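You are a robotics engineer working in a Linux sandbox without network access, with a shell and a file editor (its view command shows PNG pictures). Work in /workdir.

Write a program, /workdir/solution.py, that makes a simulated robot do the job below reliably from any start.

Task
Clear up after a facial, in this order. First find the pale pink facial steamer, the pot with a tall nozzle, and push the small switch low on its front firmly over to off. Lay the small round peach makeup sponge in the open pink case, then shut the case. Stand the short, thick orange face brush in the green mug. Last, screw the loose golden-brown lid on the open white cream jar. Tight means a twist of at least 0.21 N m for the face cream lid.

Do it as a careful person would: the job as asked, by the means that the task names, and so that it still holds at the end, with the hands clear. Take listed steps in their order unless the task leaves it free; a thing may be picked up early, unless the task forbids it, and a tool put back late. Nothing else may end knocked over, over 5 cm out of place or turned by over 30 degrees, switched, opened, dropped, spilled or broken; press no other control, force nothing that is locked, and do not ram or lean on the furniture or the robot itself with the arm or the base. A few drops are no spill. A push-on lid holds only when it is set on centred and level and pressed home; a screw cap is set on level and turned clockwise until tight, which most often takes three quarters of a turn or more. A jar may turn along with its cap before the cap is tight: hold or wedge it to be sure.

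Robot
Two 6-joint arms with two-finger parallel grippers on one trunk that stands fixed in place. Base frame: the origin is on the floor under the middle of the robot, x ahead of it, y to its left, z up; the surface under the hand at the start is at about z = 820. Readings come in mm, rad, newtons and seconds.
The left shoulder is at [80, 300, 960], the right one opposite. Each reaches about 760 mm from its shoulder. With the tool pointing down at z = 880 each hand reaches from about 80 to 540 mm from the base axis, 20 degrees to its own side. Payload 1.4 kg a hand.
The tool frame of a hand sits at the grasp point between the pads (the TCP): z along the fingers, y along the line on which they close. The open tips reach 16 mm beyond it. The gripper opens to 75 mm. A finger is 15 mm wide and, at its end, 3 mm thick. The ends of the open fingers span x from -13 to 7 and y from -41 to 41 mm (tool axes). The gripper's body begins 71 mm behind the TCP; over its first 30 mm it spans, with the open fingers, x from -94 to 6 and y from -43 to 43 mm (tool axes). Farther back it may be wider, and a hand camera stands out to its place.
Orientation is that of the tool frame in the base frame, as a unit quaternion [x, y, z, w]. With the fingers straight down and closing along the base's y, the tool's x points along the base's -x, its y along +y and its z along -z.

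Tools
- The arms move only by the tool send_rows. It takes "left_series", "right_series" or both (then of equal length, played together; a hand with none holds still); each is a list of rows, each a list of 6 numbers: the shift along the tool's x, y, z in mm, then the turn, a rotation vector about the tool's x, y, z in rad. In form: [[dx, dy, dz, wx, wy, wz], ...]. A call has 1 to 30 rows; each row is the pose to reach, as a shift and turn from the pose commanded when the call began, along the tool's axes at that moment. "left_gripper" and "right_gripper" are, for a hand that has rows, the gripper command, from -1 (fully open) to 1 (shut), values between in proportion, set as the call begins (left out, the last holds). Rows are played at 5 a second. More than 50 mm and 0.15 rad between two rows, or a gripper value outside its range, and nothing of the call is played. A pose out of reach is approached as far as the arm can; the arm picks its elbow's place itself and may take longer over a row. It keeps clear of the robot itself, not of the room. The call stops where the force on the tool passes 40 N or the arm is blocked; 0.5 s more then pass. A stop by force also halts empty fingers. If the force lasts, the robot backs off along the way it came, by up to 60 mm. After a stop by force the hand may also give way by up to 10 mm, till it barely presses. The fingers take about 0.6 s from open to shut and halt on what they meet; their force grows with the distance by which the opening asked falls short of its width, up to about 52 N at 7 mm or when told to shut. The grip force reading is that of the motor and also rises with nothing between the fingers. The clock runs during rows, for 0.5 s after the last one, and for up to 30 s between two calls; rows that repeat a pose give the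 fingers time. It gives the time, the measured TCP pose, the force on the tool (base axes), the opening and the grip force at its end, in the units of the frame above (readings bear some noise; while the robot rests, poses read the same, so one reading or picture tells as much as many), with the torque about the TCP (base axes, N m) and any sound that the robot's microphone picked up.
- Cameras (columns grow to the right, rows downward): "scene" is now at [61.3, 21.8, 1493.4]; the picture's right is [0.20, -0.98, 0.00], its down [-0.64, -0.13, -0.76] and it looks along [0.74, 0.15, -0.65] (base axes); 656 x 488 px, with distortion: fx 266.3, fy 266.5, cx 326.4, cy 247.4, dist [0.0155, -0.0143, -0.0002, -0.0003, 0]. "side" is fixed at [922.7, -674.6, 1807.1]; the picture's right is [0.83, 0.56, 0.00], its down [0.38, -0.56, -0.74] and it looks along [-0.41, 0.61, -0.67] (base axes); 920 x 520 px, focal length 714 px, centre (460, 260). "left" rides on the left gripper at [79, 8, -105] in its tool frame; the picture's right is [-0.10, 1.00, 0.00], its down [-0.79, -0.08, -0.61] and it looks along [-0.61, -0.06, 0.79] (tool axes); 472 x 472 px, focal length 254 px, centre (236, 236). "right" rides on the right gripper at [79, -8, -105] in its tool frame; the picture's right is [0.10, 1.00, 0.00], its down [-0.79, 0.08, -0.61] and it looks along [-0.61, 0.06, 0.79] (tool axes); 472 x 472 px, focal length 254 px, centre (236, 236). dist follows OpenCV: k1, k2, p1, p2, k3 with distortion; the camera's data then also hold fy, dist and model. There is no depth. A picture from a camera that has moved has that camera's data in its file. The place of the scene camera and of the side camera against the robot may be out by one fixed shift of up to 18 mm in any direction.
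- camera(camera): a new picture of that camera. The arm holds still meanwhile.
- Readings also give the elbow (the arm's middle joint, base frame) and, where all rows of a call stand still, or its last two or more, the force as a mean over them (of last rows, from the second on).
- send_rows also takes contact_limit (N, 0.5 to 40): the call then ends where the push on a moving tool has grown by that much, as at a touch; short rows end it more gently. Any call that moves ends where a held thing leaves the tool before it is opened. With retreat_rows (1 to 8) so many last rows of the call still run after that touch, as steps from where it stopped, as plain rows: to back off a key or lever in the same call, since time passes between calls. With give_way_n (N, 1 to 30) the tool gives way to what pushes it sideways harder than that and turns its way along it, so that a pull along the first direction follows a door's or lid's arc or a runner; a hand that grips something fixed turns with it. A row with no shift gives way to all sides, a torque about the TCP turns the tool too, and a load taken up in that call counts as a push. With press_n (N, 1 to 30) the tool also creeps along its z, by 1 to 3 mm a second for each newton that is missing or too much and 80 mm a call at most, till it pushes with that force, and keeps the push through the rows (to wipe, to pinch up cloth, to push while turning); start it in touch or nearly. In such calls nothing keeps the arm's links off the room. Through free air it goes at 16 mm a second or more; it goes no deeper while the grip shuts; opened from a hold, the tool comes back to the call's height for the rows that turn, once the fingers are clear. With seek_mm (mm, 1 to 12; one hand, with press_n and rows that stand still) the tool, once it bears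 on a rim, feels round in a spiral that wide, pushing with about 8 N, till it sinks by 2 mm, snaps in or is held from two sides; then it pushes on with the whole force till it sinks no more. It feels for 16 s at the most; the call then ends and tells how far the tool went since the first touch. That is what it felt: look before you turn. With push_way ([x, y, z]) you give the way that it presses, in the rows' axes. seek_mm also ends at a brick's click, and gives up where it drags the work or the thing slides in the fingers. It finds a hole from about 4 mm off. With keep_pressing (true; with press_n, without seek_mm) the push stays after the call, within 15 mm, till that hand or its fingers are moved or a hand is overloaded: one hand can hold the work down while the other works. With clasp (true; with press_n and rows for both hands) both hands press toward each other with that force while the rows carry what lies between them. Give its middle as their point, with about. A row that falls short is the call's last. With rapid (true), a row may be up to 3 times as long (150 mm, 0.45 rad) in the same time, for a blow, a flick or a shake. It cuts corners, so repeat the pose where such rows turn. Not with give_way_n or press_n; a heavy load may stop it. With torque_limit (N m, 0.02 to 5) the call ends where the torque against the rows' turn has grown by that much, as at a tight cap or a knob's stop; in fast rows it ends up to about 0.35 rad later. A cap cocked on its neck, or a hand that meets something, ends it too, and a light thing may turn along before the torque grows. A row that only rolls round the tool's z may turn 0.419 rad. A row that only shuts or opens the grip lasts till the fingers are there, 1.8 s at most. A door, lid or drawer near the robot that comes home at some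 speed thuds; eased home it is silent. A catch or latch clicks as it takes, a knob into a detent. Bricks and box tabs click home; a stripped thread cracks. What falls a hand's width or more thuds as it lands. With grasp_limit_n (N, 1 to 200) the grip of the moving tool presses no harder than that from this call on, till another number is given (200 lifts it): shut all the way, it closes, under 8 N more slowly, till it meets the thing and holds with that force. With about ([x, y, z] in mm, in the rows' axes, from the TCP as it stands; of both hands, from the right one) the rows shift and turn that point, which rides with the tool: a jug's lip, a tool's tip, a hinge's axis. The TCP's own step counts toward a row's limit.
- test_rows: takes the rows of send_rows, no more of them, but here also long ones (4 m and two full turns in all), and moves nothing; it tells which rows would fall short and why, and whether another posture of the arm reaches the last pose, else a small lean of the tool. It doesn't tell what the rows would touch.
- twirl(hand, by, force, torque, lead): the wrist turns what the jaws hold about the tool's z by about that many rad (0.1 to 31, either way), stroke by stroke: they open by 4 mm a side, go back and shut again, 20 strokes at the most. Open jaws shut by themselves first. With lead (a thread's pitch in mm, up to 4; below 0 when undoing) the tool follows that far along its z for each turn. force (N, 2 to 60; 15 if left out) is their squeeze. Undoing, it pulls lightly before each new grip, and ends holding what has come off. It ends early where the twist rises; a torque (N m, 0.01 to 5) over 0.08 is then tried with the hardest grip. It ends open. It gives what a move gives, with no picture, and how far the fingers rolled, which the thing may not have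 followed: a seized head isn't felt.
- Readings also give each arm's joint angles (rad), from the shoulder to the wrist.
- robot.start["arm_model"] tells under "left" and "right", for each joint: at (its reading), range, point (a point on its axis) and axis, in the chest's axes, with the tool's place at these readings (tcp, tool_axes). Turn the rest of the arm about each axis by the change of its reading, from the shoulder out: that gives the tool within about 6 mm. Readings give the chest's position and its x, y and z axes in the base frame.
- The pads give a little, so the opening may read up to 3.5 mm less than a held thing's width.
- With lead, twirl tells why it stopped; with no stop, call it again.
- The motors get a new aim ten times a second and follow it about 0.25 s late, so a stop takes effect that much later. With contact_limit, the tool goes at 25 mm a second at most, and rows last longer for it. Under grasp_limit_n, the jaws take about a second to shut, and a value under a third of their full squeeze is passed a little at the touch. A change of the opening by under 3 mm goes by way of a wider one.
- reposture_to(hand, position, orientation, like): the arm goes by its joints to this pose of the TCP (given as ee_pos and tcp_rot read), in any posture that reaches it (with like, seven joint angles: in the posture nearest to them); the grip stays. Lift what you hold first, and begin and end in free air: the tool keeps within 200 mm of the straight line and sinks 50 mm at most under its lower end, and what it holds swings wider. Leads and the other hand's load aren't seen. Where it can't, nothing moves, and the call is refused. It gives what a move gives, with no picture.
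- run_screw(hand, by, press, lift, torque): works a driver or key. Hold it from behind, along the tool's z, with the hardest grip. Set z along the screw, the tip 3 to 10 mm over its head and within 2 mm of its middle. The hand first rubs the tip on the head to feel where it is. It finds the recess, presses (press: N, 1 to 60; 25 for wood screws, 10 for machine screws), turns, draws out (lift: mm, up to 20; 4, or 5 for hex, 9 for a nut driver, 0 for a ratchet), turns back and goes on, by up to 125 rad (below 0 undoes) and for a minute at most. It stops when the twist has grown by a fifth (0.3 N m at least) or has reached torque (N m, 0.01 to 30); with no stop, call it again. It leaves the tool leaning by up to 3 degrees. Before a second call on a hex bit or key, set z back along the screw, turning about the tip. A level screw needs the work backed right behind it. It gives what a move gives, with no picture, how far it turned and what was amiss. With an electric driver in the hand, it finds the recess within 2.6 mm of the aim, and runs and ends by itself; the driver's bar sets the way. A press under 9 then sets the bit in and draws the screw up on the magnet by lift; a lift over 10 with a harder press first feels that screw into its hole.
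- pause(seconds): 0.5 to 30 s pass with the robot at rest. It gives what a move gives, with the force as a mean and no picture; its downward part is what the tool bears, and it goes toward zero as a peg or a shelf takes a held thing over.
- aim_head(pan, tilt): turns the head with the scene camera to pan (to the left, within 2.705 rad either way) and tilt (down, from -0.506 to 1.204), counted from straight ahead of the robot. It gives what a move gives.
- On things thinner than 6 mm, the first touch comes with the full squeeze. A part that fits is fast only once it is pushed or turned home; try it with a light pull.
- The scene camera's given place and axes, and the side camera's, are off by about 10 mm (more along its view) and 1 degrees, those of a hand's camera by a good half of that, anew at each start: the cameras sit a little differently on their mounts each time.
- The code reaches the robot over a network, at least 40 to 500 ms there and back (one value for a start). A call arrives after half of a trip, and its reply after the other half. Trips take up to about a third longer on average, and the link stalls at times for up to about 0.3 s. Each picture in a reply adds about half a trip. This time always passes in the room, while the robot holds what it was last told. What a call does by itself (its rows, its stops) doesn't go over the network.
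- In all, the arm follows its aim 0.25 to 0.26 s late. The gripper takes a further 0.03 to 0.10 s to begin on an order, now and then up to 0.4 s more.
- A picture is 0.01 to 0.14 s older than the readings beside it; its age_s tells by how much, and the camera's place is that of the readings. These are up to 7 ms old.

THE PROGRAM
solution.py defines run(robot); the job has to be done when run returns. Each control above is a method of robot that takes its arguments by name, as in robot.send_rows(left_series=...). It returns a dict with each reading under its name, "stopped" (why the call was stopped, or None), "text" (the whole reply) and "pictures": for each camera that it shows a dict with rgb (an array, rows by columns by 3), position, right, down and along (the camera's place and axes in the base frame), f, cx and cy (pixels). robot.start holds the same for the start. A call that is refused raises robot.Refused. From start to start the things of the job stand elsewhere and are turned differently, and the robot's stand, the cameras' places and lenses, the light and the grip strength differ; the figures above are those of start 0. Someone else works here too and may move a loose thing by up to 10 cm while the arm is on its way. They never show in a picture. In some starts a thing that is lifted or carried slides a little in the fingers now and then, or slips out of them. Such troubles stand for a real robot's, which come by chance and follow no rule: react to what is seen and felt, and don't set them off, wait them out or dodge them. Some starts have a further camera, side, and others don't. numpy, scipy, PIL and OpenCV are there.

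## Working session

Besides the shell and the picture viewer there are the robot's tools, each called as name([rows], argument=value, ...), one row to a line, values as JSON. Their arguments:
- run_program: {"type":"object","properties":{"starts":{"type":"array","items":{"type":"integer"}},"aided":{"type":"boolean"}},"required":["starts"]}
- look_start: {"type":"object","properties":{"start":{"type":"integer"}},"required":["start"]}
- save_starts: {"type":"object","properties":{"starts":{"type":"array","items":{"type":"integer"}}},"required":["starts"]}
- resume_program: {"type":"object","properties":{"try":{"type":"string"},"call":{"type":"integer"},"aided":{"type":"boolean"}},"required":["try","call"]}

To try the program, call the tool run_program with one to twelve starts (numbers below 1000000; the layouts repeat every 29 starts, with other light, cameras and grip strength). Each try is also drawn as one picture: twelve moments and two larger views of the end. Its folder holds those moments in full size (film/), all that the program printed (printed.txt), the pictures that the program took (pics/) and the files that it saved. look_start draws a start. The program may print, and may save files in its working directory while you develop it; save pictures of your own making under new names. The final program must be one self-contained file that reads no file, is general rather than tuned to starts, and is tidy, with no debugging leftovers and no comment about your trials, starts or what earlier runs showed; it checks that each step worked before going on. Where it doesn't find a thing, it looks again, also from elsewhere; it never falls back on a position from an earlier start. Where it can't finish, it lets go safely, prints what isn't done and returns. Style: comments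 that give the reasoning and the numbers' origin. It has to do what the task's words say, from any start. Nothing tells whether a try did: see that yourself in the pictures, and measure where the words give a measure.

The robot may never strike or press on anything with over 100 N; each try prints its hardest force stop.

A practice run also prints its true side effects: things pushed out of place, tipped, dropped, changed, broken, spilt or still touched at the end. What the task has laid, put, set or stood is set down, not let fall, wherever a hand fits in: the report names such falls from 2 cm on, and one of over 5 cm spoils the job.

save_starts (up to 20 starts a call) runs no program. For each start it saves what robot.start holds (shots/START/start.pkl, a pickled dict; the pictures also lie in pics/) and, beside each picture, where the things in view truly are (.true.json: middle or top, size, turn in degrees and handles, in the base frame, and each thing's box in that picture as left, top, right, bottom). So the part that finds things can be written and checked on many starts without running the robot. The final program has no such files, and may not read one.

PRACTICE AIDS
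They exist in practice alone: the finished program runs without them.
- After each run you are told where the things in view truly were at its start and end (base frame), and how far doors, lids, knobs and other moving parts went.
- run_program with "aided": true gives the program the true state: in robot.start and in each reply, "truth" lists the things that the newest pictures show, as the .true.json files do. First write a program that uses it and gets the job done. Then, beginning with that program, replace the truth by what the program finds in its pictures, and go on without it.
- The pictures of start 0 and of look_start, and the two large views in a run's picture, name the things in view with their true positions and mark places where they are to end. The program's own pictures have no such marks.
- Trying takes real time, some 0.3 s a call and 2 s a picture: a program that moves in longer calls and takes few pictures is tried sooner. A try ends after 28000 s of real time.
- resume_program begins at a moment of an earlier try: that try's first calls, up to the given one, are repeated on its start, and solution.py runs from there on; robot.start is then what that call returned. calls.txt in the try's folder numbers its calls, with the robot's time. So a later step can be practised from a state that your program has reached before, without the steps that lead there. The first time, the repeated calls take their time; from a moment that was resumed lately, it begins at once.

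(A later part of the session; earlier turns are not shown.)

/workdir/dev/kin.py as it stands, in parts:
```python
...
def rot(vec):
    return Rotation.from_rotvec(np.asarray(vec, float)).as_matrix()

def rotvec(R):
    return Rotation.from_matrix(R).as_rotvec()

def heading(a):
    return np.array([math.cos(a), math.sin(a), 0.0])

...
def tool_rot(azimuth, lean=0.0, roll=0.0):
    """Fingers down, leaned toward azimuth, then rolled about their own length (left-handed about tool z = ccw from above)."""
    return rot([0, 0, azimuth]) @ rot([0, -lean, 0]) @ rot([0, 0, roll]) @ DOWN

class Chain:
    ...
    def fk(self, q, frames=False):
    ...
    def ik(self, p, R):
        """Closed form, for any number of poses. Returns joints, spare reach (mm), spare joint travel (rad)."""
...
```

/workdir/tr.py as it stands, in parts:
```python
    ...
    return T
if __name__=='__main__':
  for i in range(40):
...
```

```bash
cd /workdir; cat > dev/xlib.py <<'E'
import pickle, os
np.set_printoptions(suppress=True,precision=2,linewidth=200)
class Log:
    def __init__(s,robot): s.r=robot; s.items=[('start',{},robot.start)]; s.start=robot.start; s.Refused=robot.Refused
    def __getattr__(s,name):
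        f=getattr(s.r,name)
        def g(**k):
            out=f(**k); s.items.append((name,k,out)); return out
        return g
    def save(s): pickle.dump(s.items,open('log.pkl','wb'))

class XArm:
    def __init__(s,robot,hand):
        s.robot=robot; s.hand=hand
        s.chain=Chain(robot.start['arm_model'][hand],np.array(robot.start['chest position']))
        s.read(robot.start); s.cp,s.cR=s.p.copy(),s.R.copy()
    def read(s,r):
        s.r=r; s.p=np.array(r[s.hand+'_ee_pos']); s.R=Rotation.from_quat(r[s.hand+'_tcp_rot']).as_matrix()
        s.q=np.array(r[s.hand+'_joint angles'])[[0,1,3,4,5,6]]
    def play(s,poses,grip=None,**k):
        for i in range(0,len(poses),30):
            part=poses[i:i+30]
            rows=[list(map(float,np.r_[s.cR.T@(p-s.cp),rotvec(s.cR.T@R)])) for p,R in part]
            kw={s.hand+'_series':rows}
            if grip is not None: kw[s.hand+'_gripper']=grip
            r=s.robot.send_rows(**kw,**k); s.read(r); s.cp,s.cR=part[-1]
            print(s.hand,'cmd',s.cp,'err',s.p-s.cp,np.degrees(rotvec(s.R@s.cR.T)),'dq',np.degrees(s.q-s.chain.ik(s.cp,s.cR)[0]),'F',r[s.hand+'_wrist_force'],r[s.hand+'_ft_torque'],'w',r[s.hand+'_width'],r['stopped'],r['clock'],list(r.get('pictures',{})))
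            if r['stopped']: print(r['text']); break
        return r
    def line(s,p,R=None,step=30,**k):
        p=np.array(p,float); R=s.cR if R is None else R
        w=rotvec(R@s.cR.T); n=max(1,int(math.ceil(max(np.linalg.norm(p-s.cp)/step,np.linalg.norm(w)/0.12))))
        return s.play([(s.cp+(p-s.cp)*t,rot(w*t)@s.cR) for t in np.arange(1,n+1)/n],**k)
    def joint(s,p,R,**k):
        q0=s.chain.ik(s.cp,s.cR)[0]; q1,a,b=s.chain.ik(np.array(p,float),R)
        if a<0 or b<0: print('UNREACHABLE',p,a,b,q1); return
        n=2
        while True:
            P=[s.chain.fk(q0+(q1-q0)*t) for t in np.arange(n+1)/n]
            if all(np.linalg.norm(a[0]-b[0])<45 and np.linalg.norm(rotvec(a[1].T@b[1]))<0.14 for a,b in zip(P,P[1:])): break
            n+=1
        return s.play(P[1:],**k)
    def cam(s): return s.robot.camera(camera=s.hand)
rad=math.radians
E
cat > dev/x1.py <<'E'
def run(robot):
    robot=Log(robot)
    try: go(robot)
    finally: robot.save()
def go(robot):
    print(os.getcwd(), os.listdir('.'))
    L=XArm(robot,'left'); R=XArm(robot,'right')
    r=L.line(L.cp+[0,0,110]); print(r['text']); print(r.keys())
    R.line(R.cp+[0,0,110])
    L.joint([80,550,1020],tool_rot(rad(85),rad(10)))
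    R.joint([80,-550,1020],tool_rot(rad(-85),rad(10)))
    r=robot.aim_head(pan=0.3,tilt=0.9); print(r['text'])
    r=robot.camera(camera='scene'); print(r['text'])
    robot.camera(camera='side')
    L.joint([400,300,1020],tool_rot(0,rad(10)))
    for p,az,le,ro in [([450,150,1000],-20,0,0),([450,150,940],-20,0,0),([450,150,900],-20,0,0),([450,150,1000],-20,0,0),([480,200,1000],-15,10,60),([480,200,1000],-15,10,-60),([550,100,980],-20,30,0),([620,150,930],-15,35,0),([620,150,930],-15,50,-90),([660,160,880],-13,55,-90),([600,150,1000],-13,50,0),([480,500,1020],28,15,0),([470,270,1020],0,15,0)]:
        L.joint(p,tool_rot(rad(az),rad(le),rad(ro))); L.cam()
    R.joint([400,-300,1020],tool_rot(0,rad(10)))
    R.joint([480,-130,1000],tool_rot(rad(22),rad(10))); R.cam()
    R.joint([300,-100,1050],tool_rot(rad(40),rad(10))); R.cam()
    L.joint([380,100,1050],tool_rot(rad(-30),rad(10)))
    R.line([300,-100,1100],tool_rot(rad(65),rad(50))); R.cam()
    robot.camera(camera='side');robot.camera(camera='scene')
    for g in [0.3,1]:
        L.line(L.cp,grip=g); L.cam(); R.cam(); robot.camera(camera='side')
E
cat dev/kin.py dev/xlib.py dev/x1.py > solution.py
```

```text
(no output)
```

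run_program(starts=[0], aided=true)

```text
start 0: the program ran to its end; ended at 45 s after 47 calls; force stops 0; side effects: none; picture: runs/003_start0/film.png
truly, at the start (base frame, mm): steamer switch middle [726.0, 165.0, 836.0], turned to 9.0 degrees (shut -9.0, open 9.0); makeup sponge middle [610.0, 30.0, 834.0]; travel soap case top [507.0, -102.0, 823.0], turned -140.0 degrees; travel soap case lid middle [533.0, -133.0, 892.0], turned to 100.0 degrees (shut 0.0, open 140.0); silicone face brush middle [509.0, 258.0, 879.0], turned -180.0 degrees; mint mug top [508.0, 537.0, 824.0], turned 56.0 degrees; face cream jar middle [417.0, 175.0, 843.0], turned 44.0 degrees; electric toothbrush middle [419.0, -380.0, 840.0], turned -90.0 degrees; mouthwash bottle middle [450.0, -450.0, 904.0], turned -90.0 degrees; mouthwash cap middle [450.0, -450.0, 982.0], turned -90.0 degrees; electric toothbrush middle [429.0, -495.0, 840.0], turned -90.0 degrees; face cream lid middle [470.0, 90.0, 826.0], turned -90.0 degrees; travel soap case middle [507.0, -102.0, 838.0], turned -140.0 degrees; tooth mug middle [517.0, 550.0, 869.0], turned 56.0 degrees; nail polish cap middle [650.0, -200.0, 858.0], turned -90.0 degrees; folded glasses middle [650.0, 420.0, 841.0], turned -85.0 degrees
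truly, at the end (base frame, mm): steamer switch middle [726.0, 165.0, 836.0], turned to 9.0 degrees (shut -9.0, open 9.0); makeup sponge middle [610.0, 30.0, 834.0]; travel soap case top [507.0, -102.0, 823.0], turned -140.0 degrees; travel soap case lid middle [533.0, -133.0, 892.0], turned to 100.0 degrees (shut 0.0, open 140.0); silicone face brush middle [509.0, 258.0, 879.0], turned -178.0 degrees; mint mug top [508.0, 537.0, 824.0], turned 56.0 degrees; face cream jar middle [472.0, 183.0, 843.0], turned 44.0 degrees; face cream lid middle [470.0, 90.0, 826.0], turned -90.0 degrees; folded glasses middle [650.0, 420.0, 841.0], turned -85.0 degrees; tooth mug middle [517.0, 550.0, 869.0], turned 56.0 degrees; travel soap case middle [507.0, -102.0, 838.0], turned -140.0 degrees; comb middle [765.0, 310.0, 822.0], turned -82.0 degrees; left bench drawer middle [560.0, 396.0, 669.0], slid to 0.0 (shut 0.0, open 400.0); jade bangle middle [755.0, 440.0, 825.0], turned -90.0 degrees; facial steamer middle [814.0, 160.0, 927.0], turned -90.0 degrees; steamer nozzle middle [856.0, 160.0, 1056.0], turned to -0.0 degrees (shut 0.0, open 45.0)
truly, parts that move: steamer switch turns from -9 (shut) to 9 (open) degrees: 9 at the start, 9 to 9 on the way, 9 at the end; travel soap case lid turns from 0 (shut) to 140 (open) degrees: 100 at the start, 100 to 100 on the way, 100 at the end; hand soap pump slides from 0 (shut) to 12 (open) mm: -0 at the start, -0 to -0 on the way, -0 at the end; left bench drawer slides from 0 (shut) to 400 (open) mm: 0 at the start, 0 to 0 on the way, 0 at the end; steamer nozzle turns from 0 (shut) to 45 (open) degrees: -0 at the start, -0 to -0 on the way, -0 at the end; UV start key slides from 0 (shut) to 3 (open) mm: -0 at the start,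 -0 to -0 on the way, -0 at the end
.39 -1.1   0.15 -0.23] F [-2.8, -0.2, -2.8] [0.03, -0.06, -0.04] w 75.0 None 18.4 []
left cmd [479.99 200.01 999.99] err [-0.09  0.09 -5.09] [0.13 0.83 0.24] dq [-0.11  0.72  0.01  0.17 -0.02  0.23] F [2.2, -0.5, 0.1] [-0.05, 0.01, 0.07] w 75.0 None 22.1 []
left cmd [549.99 100.01 979.96] err [-1.19 -0.81  4.34] [-0.22 -0.35 -0.32] dq [ 0.11 -0.62  0.15  0.05 -0.21 -0.07] F [3.9, -1.1, 2.7] [0.04, 0.07, -0.04] w 75.0 None 24.6 []
left cmd [619.99 150.01 929.95] err [-2.79 -1.21  6.75] [-0.11  0.16  0.14] dq [ 0.19 -0.49 -0.66  1.21  0.13  0.3 ] F [2.8, -0.7, 1.0] [0.04, 0.11, 0.09] w 75.0 None 25.9 []
left cmd [620.02 150.   929.96] err [-0.82  0.9  -7.16] [-0.1   0.94  0.09] dq [-0.16  0.66 -0.02  0.2  -0.23  0.26] F [6.2, -2.1, -0.2] [-0.02, 0.1, 0.0] w 75.0 None 29.0 []
left cmd [660.02 160.   879.95] err [-3.52 -2.7   2.55] [-0.19  0.62 -0.23] dq [ 0.27 -0.84  0.26  1.16 -0.12  0.32] F [-0.7, 0.9, 0.8] [0.02, 0.13, 0.04] w 75.0 None 30.3 []
left cmd [600.01 150.   999.96] err [ 0.19 -0.4  -8.76] [ 0.35  0.34 -0.16] dq [ 0.04  0.44  1.1  -1.18  0.08 -0.25] F [5.2, -2.9, -0.3] [0.05, -0.07, -0.03] w 75.0 None 33.4 []
UNREACHABLE [480, 500, 1020] -6.459551164583104 -0.15300278678702606 [-0.44  0.95  0.24  1.69  1.58  0.04]
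left cmd [ 469.99  270.   1019.98] err [ 2.41  2.4  -4.38] [ 0.39  0.52 -0.3 ] dq [-0.18  0.9  -0.34 -0.13  0.19 -0.66] F [-2.4, 0.6, -3.6] [0.03, -0.06, -0.01] w 75.0 None 35.2 []
right cmd [ 400. -300. 1020.] err [-2.1 -2.2 -0.2] [ 0.24  0.02 -0.09] dq [-0.51 -0.48  0.72 -0.25 -0.39 -0.39] F [-5.8, -0.5, -2.4] [0.02, -0.01, -0.03] w 75.0 None 38.2 []
UNREACHABLE [480, -130, 1000] -3.1847975246080296 -0.19985722919723914 [0.38 0.99 0.24 1.74 1.57 0.  ]
right cmd [ 300. -100. 1050.] err [ 1.3  2.5 -5.1] [-0.26  0.74  0.17] dq [ 0.07  0.93  0.13 -0.44 -0.25 -0.1 ] F [-1.2, -2.7, -3.4] [0.08, 0.04, 0.01] w 75.0 None 40.1 []
UNREACHABLE [380, 100, 1050] 25.677704575515463 -0.04611553516585132 [0.56 0.51 0.87 1.58 1.58 0.03]
right cmd [ 300. -100. 1100.] err [-1.2  0.3 -0.4] [-0.43  0.54 -0.49] dq [ 0.44  0.17 -0.27  0.49  0.59  0.57] F [1.6, 1.6, 2.1] [-0.09, 0.07, -0.08] w 75.0 None 42.1 []
left cmd [ 469.99  270.   1019.98] err [ 1.61  2.1  -1.18] [ 0.24  0.41 -0.08] dq [-0.18  0.84 -1.03  0.56  0.19 -0.43] F [2.7, 0.0, 0.9] [0.02, 0.01, 0.0] w 26.0 None 43.6 []
left cmd [ 469.99  270.   1019.98] err [ 2.11  1.8  -1.68] [ 0.26  0.3  -0.2 ] dq [-0.18  0.84 -0.91  0.39  0.13 -0.43] F [4.9, -0.3, 2.8] [0.04, 0.02, -0.01] w 0.0 None 44.9 []
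```

```bash
cd /workdir; ls runs/003_start0 runs/003_start0/pics | head -100; head -c 7000 runs/003_start0/printed.txt
```

```text
runs/003_start0:
calls.txt
film
film.png
log.pkl
pics
printed.txt
solution.py

runs/003_start0/pics:
000_left.json
000_left.png
000_right.json
000_right.png
000_scene.json
000_scene.png
000_side.json
000_side.png
007_scene.json
007_scene.png
008_side.json
008_side.png
010_left.json
010_left.png
012_left.json
012_left.png
015_left.json
015_left.png
016_left.json
016_left.png
018_left.json
018_left.png
021_left.json
021_left.png
023_left.json
023_left.png
025_left.json
025_left.png
028_left.json
028_left.png
030_left.json
030_left.png
032_left.json
032_left.png
033_left.json
033_left.png
036_left.json
036_left.png
038_right.json
038_right.png
040_right.json
040_right.png
043_right.json
043_right.png
044_side.json
044_side.png
045_scene.json
045_scene.png
047_left.json
047_left.png
048_right.json
048_right.png
049_side.json
049_side.png
051_left.json
051_left.png
052_right.json
052_right.png
053_side.json
053_side.png
/workdir/runs/003_start0 ['.link', 'solution.py', 'printed.txt', 'pics']
left cmd [397.5 297.9 995.1] err [-2.  -0.2 -6.8] [ 0.    0.69 -0.12] dq [-0.04  0.01  1.67 -0.97 -0.04 -0.15] F [-5.3, 0.5, -4.0] [0.01, -0.05, -0.02] w 75.0 None 1.4 []
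clock: 1.4
left_ee_pos: [395.5, 297.7, 988.3]
left_tcp_rot: [0.005, 1.0, -0.003, -0.005]
left_wrist_force: [-5.3, 0.5, -4.0]
left_ft_torque: [0.01, -0.05, -0.02]
left_width: 75.0
left_finger_force: 0.1
left_joint angles: [0.003, 0.436, 0.0, 1.26, 1.456, 1.564, -0.007]
left_elbow: [192.0, 299.1, 1199.0]
right_ee_pos: [397.1, -303.1, 884.4]
right_tcp_rot: [0.001, 1.0, -0.004, 0.0]
right_wrist_force: [-0.2, 0.1, 0.5]
right_ft_torque: [0.0, 0.01, 0.01]
right_width: 75.0
right_finger_force: 0.1
right_joint angles: [-0.005, 0.468, 0.0, 1.628, 1.045, 1.578, -0.003]
right_elbow: [199.1, -300.9, 1196.1]
left joints allow a turn about the tool's z of: [2.094, -2.094]
chest position: [-0.0, 0.0, 959.9]
chest axes: [[1.0, 0.0, 0.0], [0.0, 1.0, 0.0], [0.0, 0.0, 1.0]]
head pan, tilt: [0.199, 0.714]
dict_keys(['stopped', 'text', 'clock', 'left_ee_pos', 'left_tcp_rot', 'left_wrist_force', 'left_ft_torque', 'left_width', 'left_finger_force', 'left_joint angles', 'left_elbow', 'right_ee_pos', 'right_tcp_rot', 'right_wrist_force', 'right_ft_torque', 'right_width', 'right_finger_force', 'right_joint angles', 'right_elbow', "left joints allow a turn about the tool's z of", 'chest position', 'chest axes', 'head pan, tilt', 'truth', 'pictures'])
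right cmd [ 397.1 -302.8  994.4] err [-2.  -1.7 -5.5] [-0.    0.69 -0.12] dq [-0.29  0.04  1.28 -0.61 -0.05 -0.17] F [-4.7, 1.3, -2.9] [0.0, -0.08, -0.01] w 75.0 None 2.8 []
left cmd [  80.    550.   1020.02] err [ 0.7  -1.9  -0.02] [-0.24  0.13 -0.12] dq [ 0.21 -0.21  0.33  0.22  0.2   0.24] F [0.1, 5.0, 3.0] [-0.08, 0.05, -0.01] w 75.0 None 5.8 []
right cmd [  80.01 -550.   1020.01] err [ 0.69 -0.4  -2.91] [0.41 0.29 0.02] dq [ 0.38  0.27  0.36 -0.41  0.36  0.4 ] F [0.4, -6.2, 3.7] [0.1, -0.04, 0.04] w 75.0 None 8.7 []
clock: 9.9
left_ee_pos: [80.4, 548.0, 1020.0]
left_tcp_rot: [-0.673, 0.735, 0.058, 0.062]
left_wrist_force: [0.0, 2.6, 1.6]
left_ft_torque: [-0.01, 0.02, 0.01]
left_width: 75.0
left_finger_force: 0.0
left_joint angles: [-1.487, -0.066, 0.0, 1.716, 1.323, 1.573, -0.003]
left_elbow: [60.0, 302.0, 1223.0]
right_ee_pos: [80.3, -550.3, 1017.0]
right_tcp_rot: [0.674, 0.734, -0.059, 0.06]
right_wrist_force: [0.3, -3.8, 1.7]
right_ft_torque: [0.0, 0.03, -0.03]
right_width: 75.0
right_finger_force: 0.2
right_joint angles: [-1.485, -0.058, 0.0, 1.719, 1.312, 1.576, 0.0]
right_elbow: [59.9, -304.9, 1223.8]
chest position: [-0.0, 0.0, 959.9]
chest axes: [[1.0, 0.0, 0.0], [0.0, 1.0, 0.0], [0.0, 0.0, 1.0]]
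head pan, tilt: [0.3, 0.901]
taken
left cmd [ 399.99  300.   1020.  ] err [-4.09  1.1   3.  ] [-0.08 -0.21 -0.35] dq [-0.17 -1.01  0.69  0.15 -0.21 -0.51] F [1.4, -0.2, 1.5] [-0.05, 0.08, -0.01] w 75.0 None 13.1 []
UNREACHABLE [450, 150, 1000] -7.048664104472209 -0.36030652355946735 [0.37 1.01 0.24 1.9  1.57 0.02]
left cmd [449.98 150.01 939.99] err [-1.58  1.99  0.61] [-0.27 -0.19 -0.28] dq [-0.25 -1.31  2.19 -1.14 -0.22 -0.41] F [-10.7, 4.5, -3.9] [-0.06, -0.04, -0.04] w 75.0 None 14.8 []
left cmd [449.99 150.01 899.99] err [ 0.61 -0.81  5.61] [-0.31 -0.41 -0.39] dq [ 0.09 -0.43 -0.61  0.49 -0.22 -0.36] F [1.3, -0.4, 0.9] [-0.03, 0.06, -0.02] w 75.0 None 15.8 []
UNREACHABLE [450, 150, 1000] -7.048664104472209 -0.36030652355946735 [0.37 1.01 0.24 1.9  1.57 0.02]
left cmd [479.99 200.   999.99] err [-0.19 -0.3  -8.09] [ 0.39  0.65 -0.4 ] dq [ 0.17  0.26  1.39 -1.1   0.15 -0.23] F [-2.8, -0.2, -2.8] [0.03, -0.06, -0.04] w 75.0 None 18.4 []
left cmd [479.99 200.01 999.99] err [-0.09  0.09 -5.09] [0.13 0.83 0.24] dq [-0.11  0.72  0.01  0.17 -0.02  0.23] F [2.2, -0.5, 0.1] [-0.05, 0.01, 0.07] w 75.0 None 22.1 []
left cmd [549.99 100.01 979.96] err [-1.19 -0.81  4.34] [-0.22 -0.35 -0.32] dq [ 0.11 -0.62  0.15  0.05 -0.21 -0.07] F [3.9, -1.1, 2.7] [0.04, 0.07, -0.04] w 75.0 None 24.6 []
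left cmd [619.99 150.01 929.95] err [-2.79 -1.21  6.75] [-0.11  0.16  0.14] dq [ 0.19 -0.49 -0.66  1.21  0.13  0.3 ] F [2.8, -0.7, 1.0] [0.04, 0.11, 0.09] w 75.0 None 25.9 []
left cmd [620.02 150.   929.96] err [-0.82  0.9  -7.16] [-0.1   0.94  0.09] dq [-0.16  0.66 -0.02  0.2  -0.23  0.26] F [6.2, -2.1, -0.2] [-0.02, 0.1, 0.0] w 75.0 None 29.0 []
left cmd [660.02 160.   879.95] err [-3.52 -2.7   2.55] [-0.19  0.62 -0.23] dq [ 0.27 -0.84  0.26  1.16 -0.12  0.32] F [-0.7, 0.9, 0.8] [0.02, 0.13, 0.04] w 75.0 None 30.3 []
left cmd [600.01 150.   999.96] err [ 0.19 -0.4  -8.76] [ 0.35  0.34 -0.16] dq [ 0.04  0.44  1.1  -1.18  0.08 -0.25] F [5.2, -2.9, -0.3] [0.05, -0.07, -0.03] w 75.0 None 33.4 []
UNREACHABLE [480, 500, 1020] -6.459551164583104 -0.15300278678702606 [-0.44  0.95  0.24  1.69  1.58  0.04]
left cmd [ 469.99  270.   1019.98] err [ 2.41  2.4  -4.38] [ 0.39  0.52 -0.3 ] dq [-0.18  0.9  -0.34 -0.13  0.19 -0.66] F [-2.4, 0.6, -3.6] [0.03, -0.06, -0.01] w 75.0 None 35.2 []
right cmd [ 400. -300. 1020.] err [-2.1 -2.2 -0.2] [ 0.24  0.02 -0.09] dq [-0.51 -0.48  0.72 -0.25 -0.39 -0.39] F [-5.8, -0.5, -2.4] [0.02, -0.01, -0.03] w 75.0 None 38.2 []
UNREACHABLE [480, -130, 1000] -3.1847975246080296 -0.19985722919723914 [0.38 0.99 0.24 1.74 1.57 0.  ]
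right cmd [ 300. -100. 1050.] err [ 1.3  2.5 -5.1] [-0.26  0.74  0.17] dq [ 0.07  0.93  0.13 -0.44 -0.25 -0.1 ] F [-1.2, -2.7, -3.4] [0.08, 0.04, 0.01] w 75.0 None 40.1 []
UNREACHABLE [380, 100, 1050] 25.677704575515463 -0.04611553516585132 [0.56 0.51 0.87 1.58 1.58 0.03]
right cmd [ 300. -100. 1100.] err [-1.2  0.3 -0.4] [-0.43  0.54 -0.49] dq [ 0.44  0.17 -0.27  0.49  0.59  0.57] F [1.6, 1.6, 2.1] [-0.09, 0.07, -0.08] w 75.0 None 42.1 []
left cmd [ 469.99  270.   1019.98] err [ 1.61  2.1  -1.18] [ 0.24  0.41 -0.08] dq [-0.18  0.84 -1.03  0.56  0.19 -0.43] F [2.7, 0.0, 0.9] [0.02, 0.01, 0.0] w 26.0 None 43.6 []
left cmd [ 469.99  270.   1019.98] err [ 2.11  1.8  -1.68] [ 0.26  0.3  -0.2 ] dq [-0.18  0.84 -0.91  0.39  0.13 -0.43] F [4.9, -0.3, 2.8] [0.04, 0.02, -0.01] w 0.0 None 44.9 []
```

View /workdir/runs/003_start0/film.png

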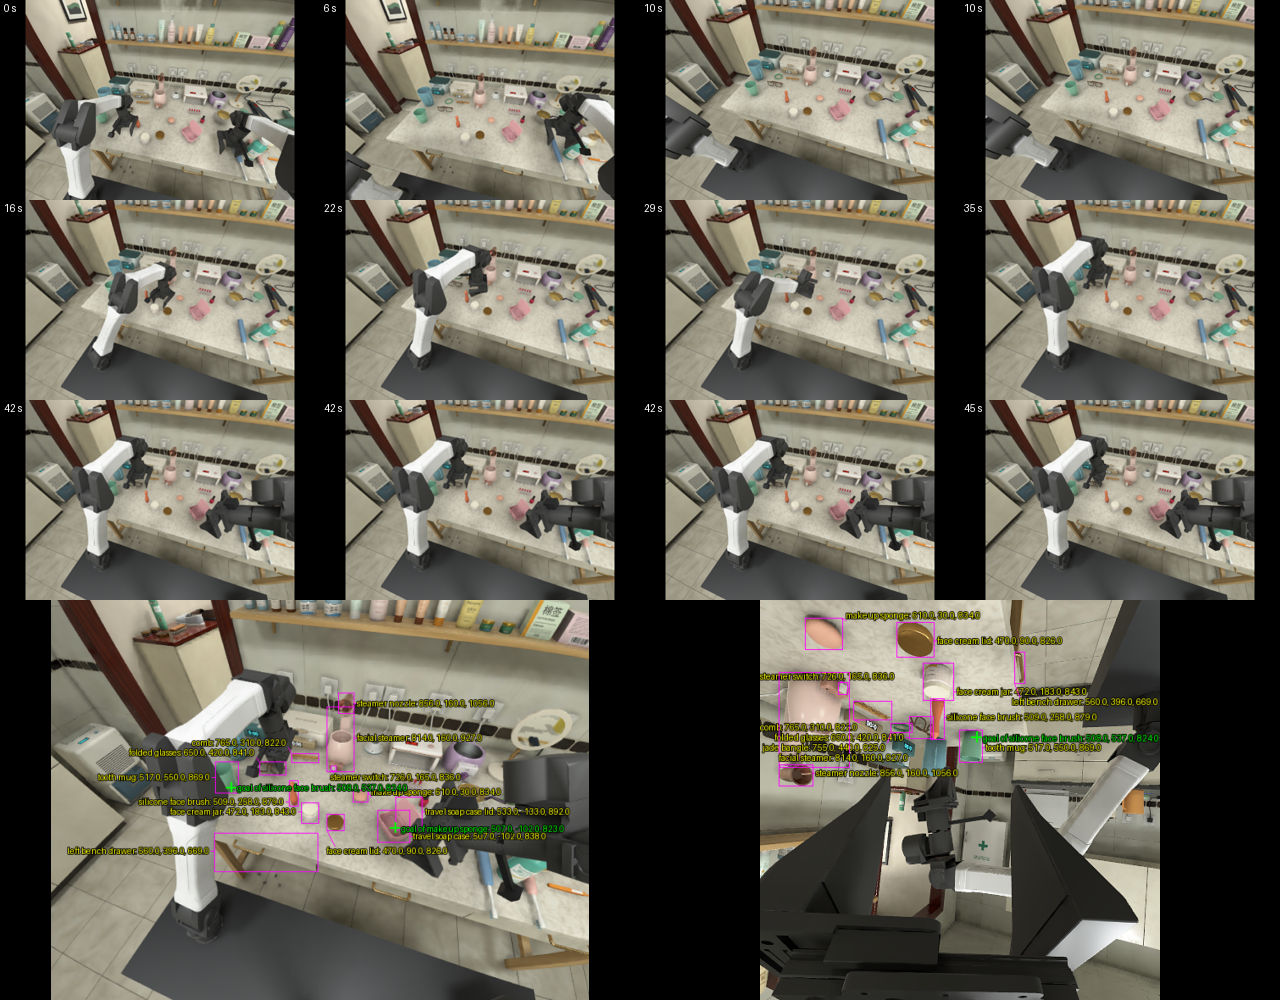

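```bash
cd /workdir; cat > dev/mont.py <<'E'
import sys,cv2,numpy as np,glob,os
def mont(files,out,cols=4,scale=1.0):
    ims=[]
    for f in files:
        im=cv2.imread(f) if isinstance(f,str) else f.copy()
        if scale!=1: im=cv2.resize(im,None,fx=scale,fy=scale,interpolation=cv2.INTER_AREA if scale<1 else cv2.INTER_CUBIC)
        if isinstance(f,str): cv2.putText(im,os.path.basename(f)[:-4],(5,18),0,0.6,(0,0,255),2)
        ims.append(im)
    h=max(i.shape[0] for i in ims); w=max(i.shape[1] for i in ims)
    rows=(len(ims)+cols-1)//cols
    M=np.zeros((rows*h,cols*w,3),np.uint8)
    for k,im in enumerate(ims): M[k//cols*h:k//cols*h+im.shape[0],k%cols*w:k%cols*w+im.shape[1]]=im
    cv2.imwrite(out,M)
if __name__=='__main__':
    mont(sys.argv[3:],'v/a.png',int(sys.argv[1]),float(sys.argv[2]))
E
cd /workdir; python3 dev/mont.py 4 0.85 runs/003_start0/pics/0[1-5]*_left.png; python3 -c "
import pickle
for n,k,r in pickle.load(open('runs/003_start0/log.pkl','rb')):
    j=[t['centre'] for t in r.get('truth',[]) if t['name']=='face cream jar']
    print(n,r.get('clock'),j,list(r.get('pictures',{})),end=' | ')
"
```

```text
start 0.0 [[417.0, 175.0, 843.0]] ['scene', 'right', 'left', 'side'] | send_rows 1.4 [[417.0, 175.0, 843.0]] [] | send_rows 2.8 [[417.0, 175.0, 843.0]] [] | send_rows 5.8 [[417.0, 175.0, 843.0]] [] | send_rows 8.7 [[417.0, 175.0, 843.0]] [] | aim_head 9.9 [[417.0, 175.0, 843.0]] [] | camera None [[417.0, 175.0, 843.0]] ['scene'] | camera None [[417.0, 175.0, 843.0]] ['side'] | send_rows 13.1 [[417.0, 175.0, 843.0]] [] | camera None [[417.0, 175.0, 843.0]] ['left'] | send_rows 14.8 [[417.0, 175.0, 843.0]] [] | camera None [[417.0, 175.0, 843.0]] ['left'] | send_rows 15.8 [[451.0, 180.0, 844.0]] [] | camera None [[463.0, 182.0, 843.0]] ['left'] | camera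 None [[472.0, 183.0, 843.0]] ['left'] | send_rows 18.4 [[472.0, 183.0, 843.0]] [] | camera None [[472.0, 183.0, 843.0]] ['left'] | send_rows 22.1 [[472.0, 183.0, 843.0]] [] | camera None [[472.0, 183.0, 843.0]] ['left'] | send_rows 24.6 [[472.0, 183.0, 843.0]] [] | camera None [[472.0, 183.0, 843.0]] ['left'] | send_rows 25.9 [[472.0, 183.0, 843.0]] [] | camera None [[472.0, 183.0, 843.0]] ['left'] | send_rows 29.0 [[472.0, 183.0, 843.0]] [] | camera None [[472.0, 183.0, 843.0]] ['left'] | send_rows 30.3 [[472.0, 183.0, 843.0]] [] | camera None [[472.0, 183.0, 843.0]] ['left'] | send_rows 33.4 [[472.0, 183.0, 843.0]] [] | camera None [[472.0, 183.0, 843.0]] ['left'] | camera None [[472.0, 183.0, 843.0]] ['left'] | send_rows 35.2 [[472.0, 183.0, 843.0]] [] | camera None [[472.0, 183.0, 843.0]] ['left'] | send_rows 38.2 [[472.0, 183.0, 843.0]] [] | camera None [[472.0, 183.0, 843.0]] ['right'] | send_rows 40.1 [[472.0, 183.0, 843.0]] [] | camera None [[472.0, 183.0, 843.0]] ['right'] | send_rows 42.1 [[472.0, 183.0, 843.0]] [] | camera None [[472.0, 183.0, 843.0]] ['right'] | camera None [[472.0, 183.0, 843.0]] ['side'] | camera None [[472.0, 183.0, 843.0]] ['scene'] | send_rows 43.6 [[472.0, 183.0, 843.0]] [] | camera None [[472.0, 183.0, 843.0]] ['left'] | camera None [[472.0, 183.0, 843.0]] ['right'] | camera None [[472.0, 183.0, 843.0]] ['side'] | send_rows 44.9 [[472.0, 183.0, 843.0]] [] | camera None [[472.0, 183.0, 843.0]] ['left'] | camera None [[472.0, 183.0, 843.0]] ['right'] | camera None [[472.0, 183.0, 843.0]] ['side'] | 
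```

View /workdir/v/a.png

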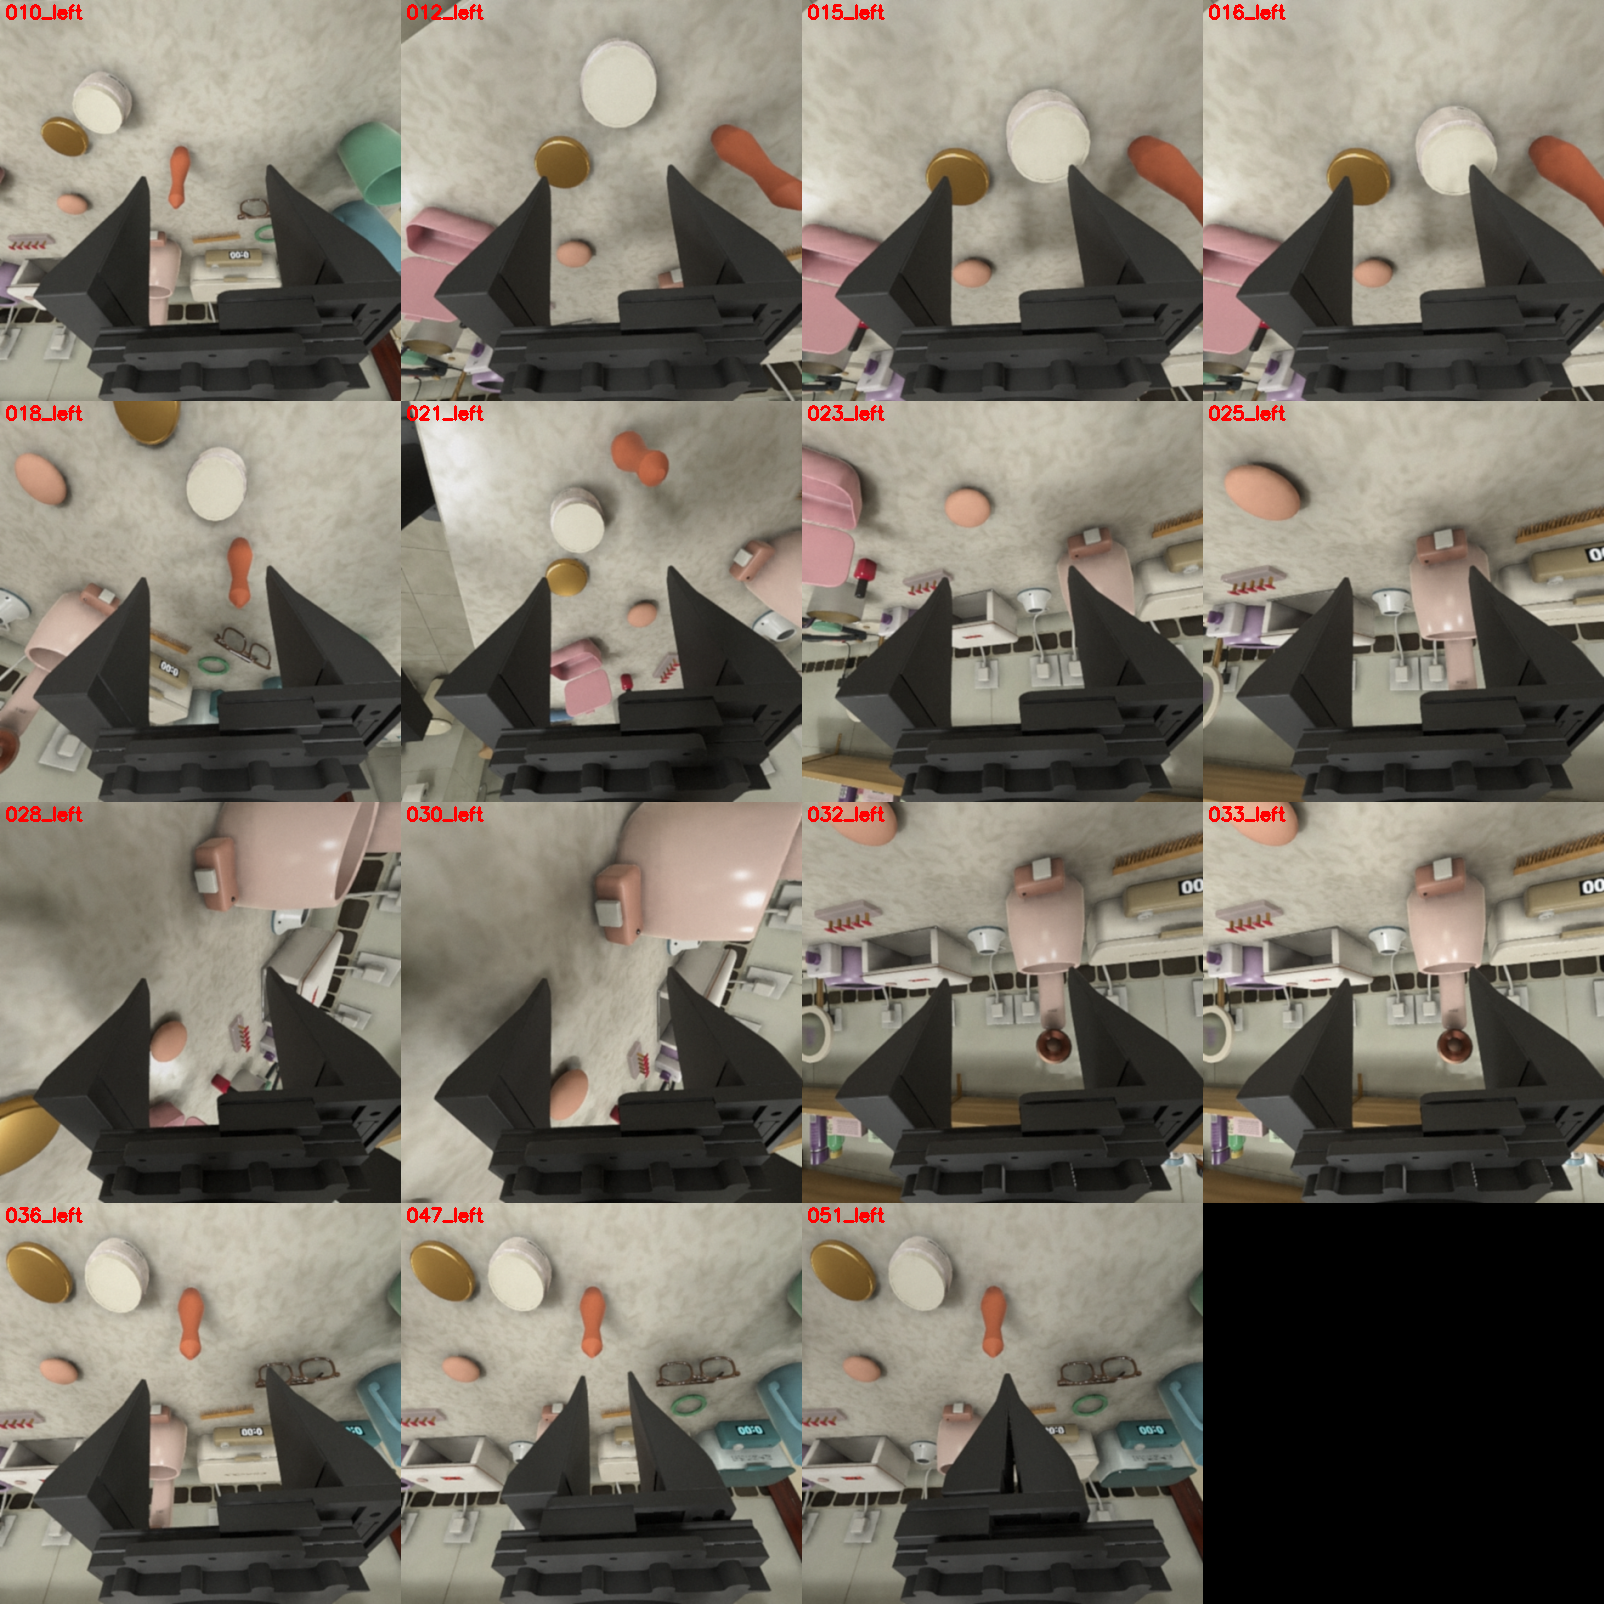

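```bash
cd /workdir; cat > dev/x2.py <<'E'
def run(robot):
    robot=Log(robot)
    try: go(robot)
    finally: robot.save()
def go(robot):
    L=XArm(robot,'left'); R=XArm(robot,'right')
    L.line(L.cp+[-30,0,120],tool_rot(0,rad(10)))
    R.line(R.cp+[-30,0,120],tool_rot(0,rad(10)))
    L.joint([80,550,1020],tool_rot(rad(85),rad(10)))
    R.joint([80,-550,1020],tool_rot(rad(-85),rad(10)))
    r=robot.aim_head(pan=0.3,tilt=0.9)
    r=robot.camera(camera='scene')
    T={t['name']:t for t in r['truth'] if 'centre' in t}
    lid=np.array(T['face cream lid']['centre'])
    rng=np.random.default_rng(int(abs(L.p[0]*1000)))
    for A,sy in ((L,1),(R,-1)):
        A.joint([380,300*sy,1030],tool_rot(0,rad(15)))
        n=0
        while n<(22 if sy>0 else 12):
            p=np.array([rng.uniform(300,640),rng.uniform(-50,400) if sy>0 else rng.uniform(-200,150),rng.uniform(1000,1060)])
            az=math.atan2(p[1]-300*sy,p[0]-60)
            Rt=tool_rot(az,rad(rng.uniform(-5,40)),rad(rng.uniform(-100,100)))
            Rt=rot(heading(az)*rng.uniform(-.2,.2))@Rt
            q,a,b=A.chain.ik(p,Rt)
            if a<3 or b<0.05: continue
            c=p+Rt@[79,0,-105]; ok=0
            for nm in ['face cream lid','face cream jar','makeup sponge','silicone face brush','steamer switch']:
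                if nm not in T: continue
                v=Rt.T@(np.array(T[nm]['centre'])-c)
                zc=v@[-.61,0,.79]; u=v[1]/zc; w=(v@[-.79,0,-.61])/zc
                ok+= zc>0 and abs(u)<.75 and -.75<w<-.1
            if ok<(3 if sy>0 else 2): continue
            A.joint(p,Rt,grip=1); A.cam(); n+=1
        A.joint([380,300*sy,1030],tool_rot(0,rad(15)))
        A.joint([80,550*sy,1020],tool_rot(rad(85*sy),rad(10)))
    # gripper portraits
    robot.aim_head(pan=0.5,tilt=0.9)
    for g in (-1,1):
      for az,le,ro,p in [(-20,45,0,[380,150,1200]),(-60,90,0,[300,0,1200]),(-60,90,-90,[300,0,1200]),(-60,90,90,[300,0,1200]),(-60,90,-45,[300,0,1200])]:
        L.joint(p,tool_rot(rad(az),rad(le),rad(ro)),grip=g); robot.camera(camera='scene'); robot.camera(camera='side')
E
cat dev/kin.py dev/xlib.py dev/x2.py > solution.py
```

```text
(no output)
```

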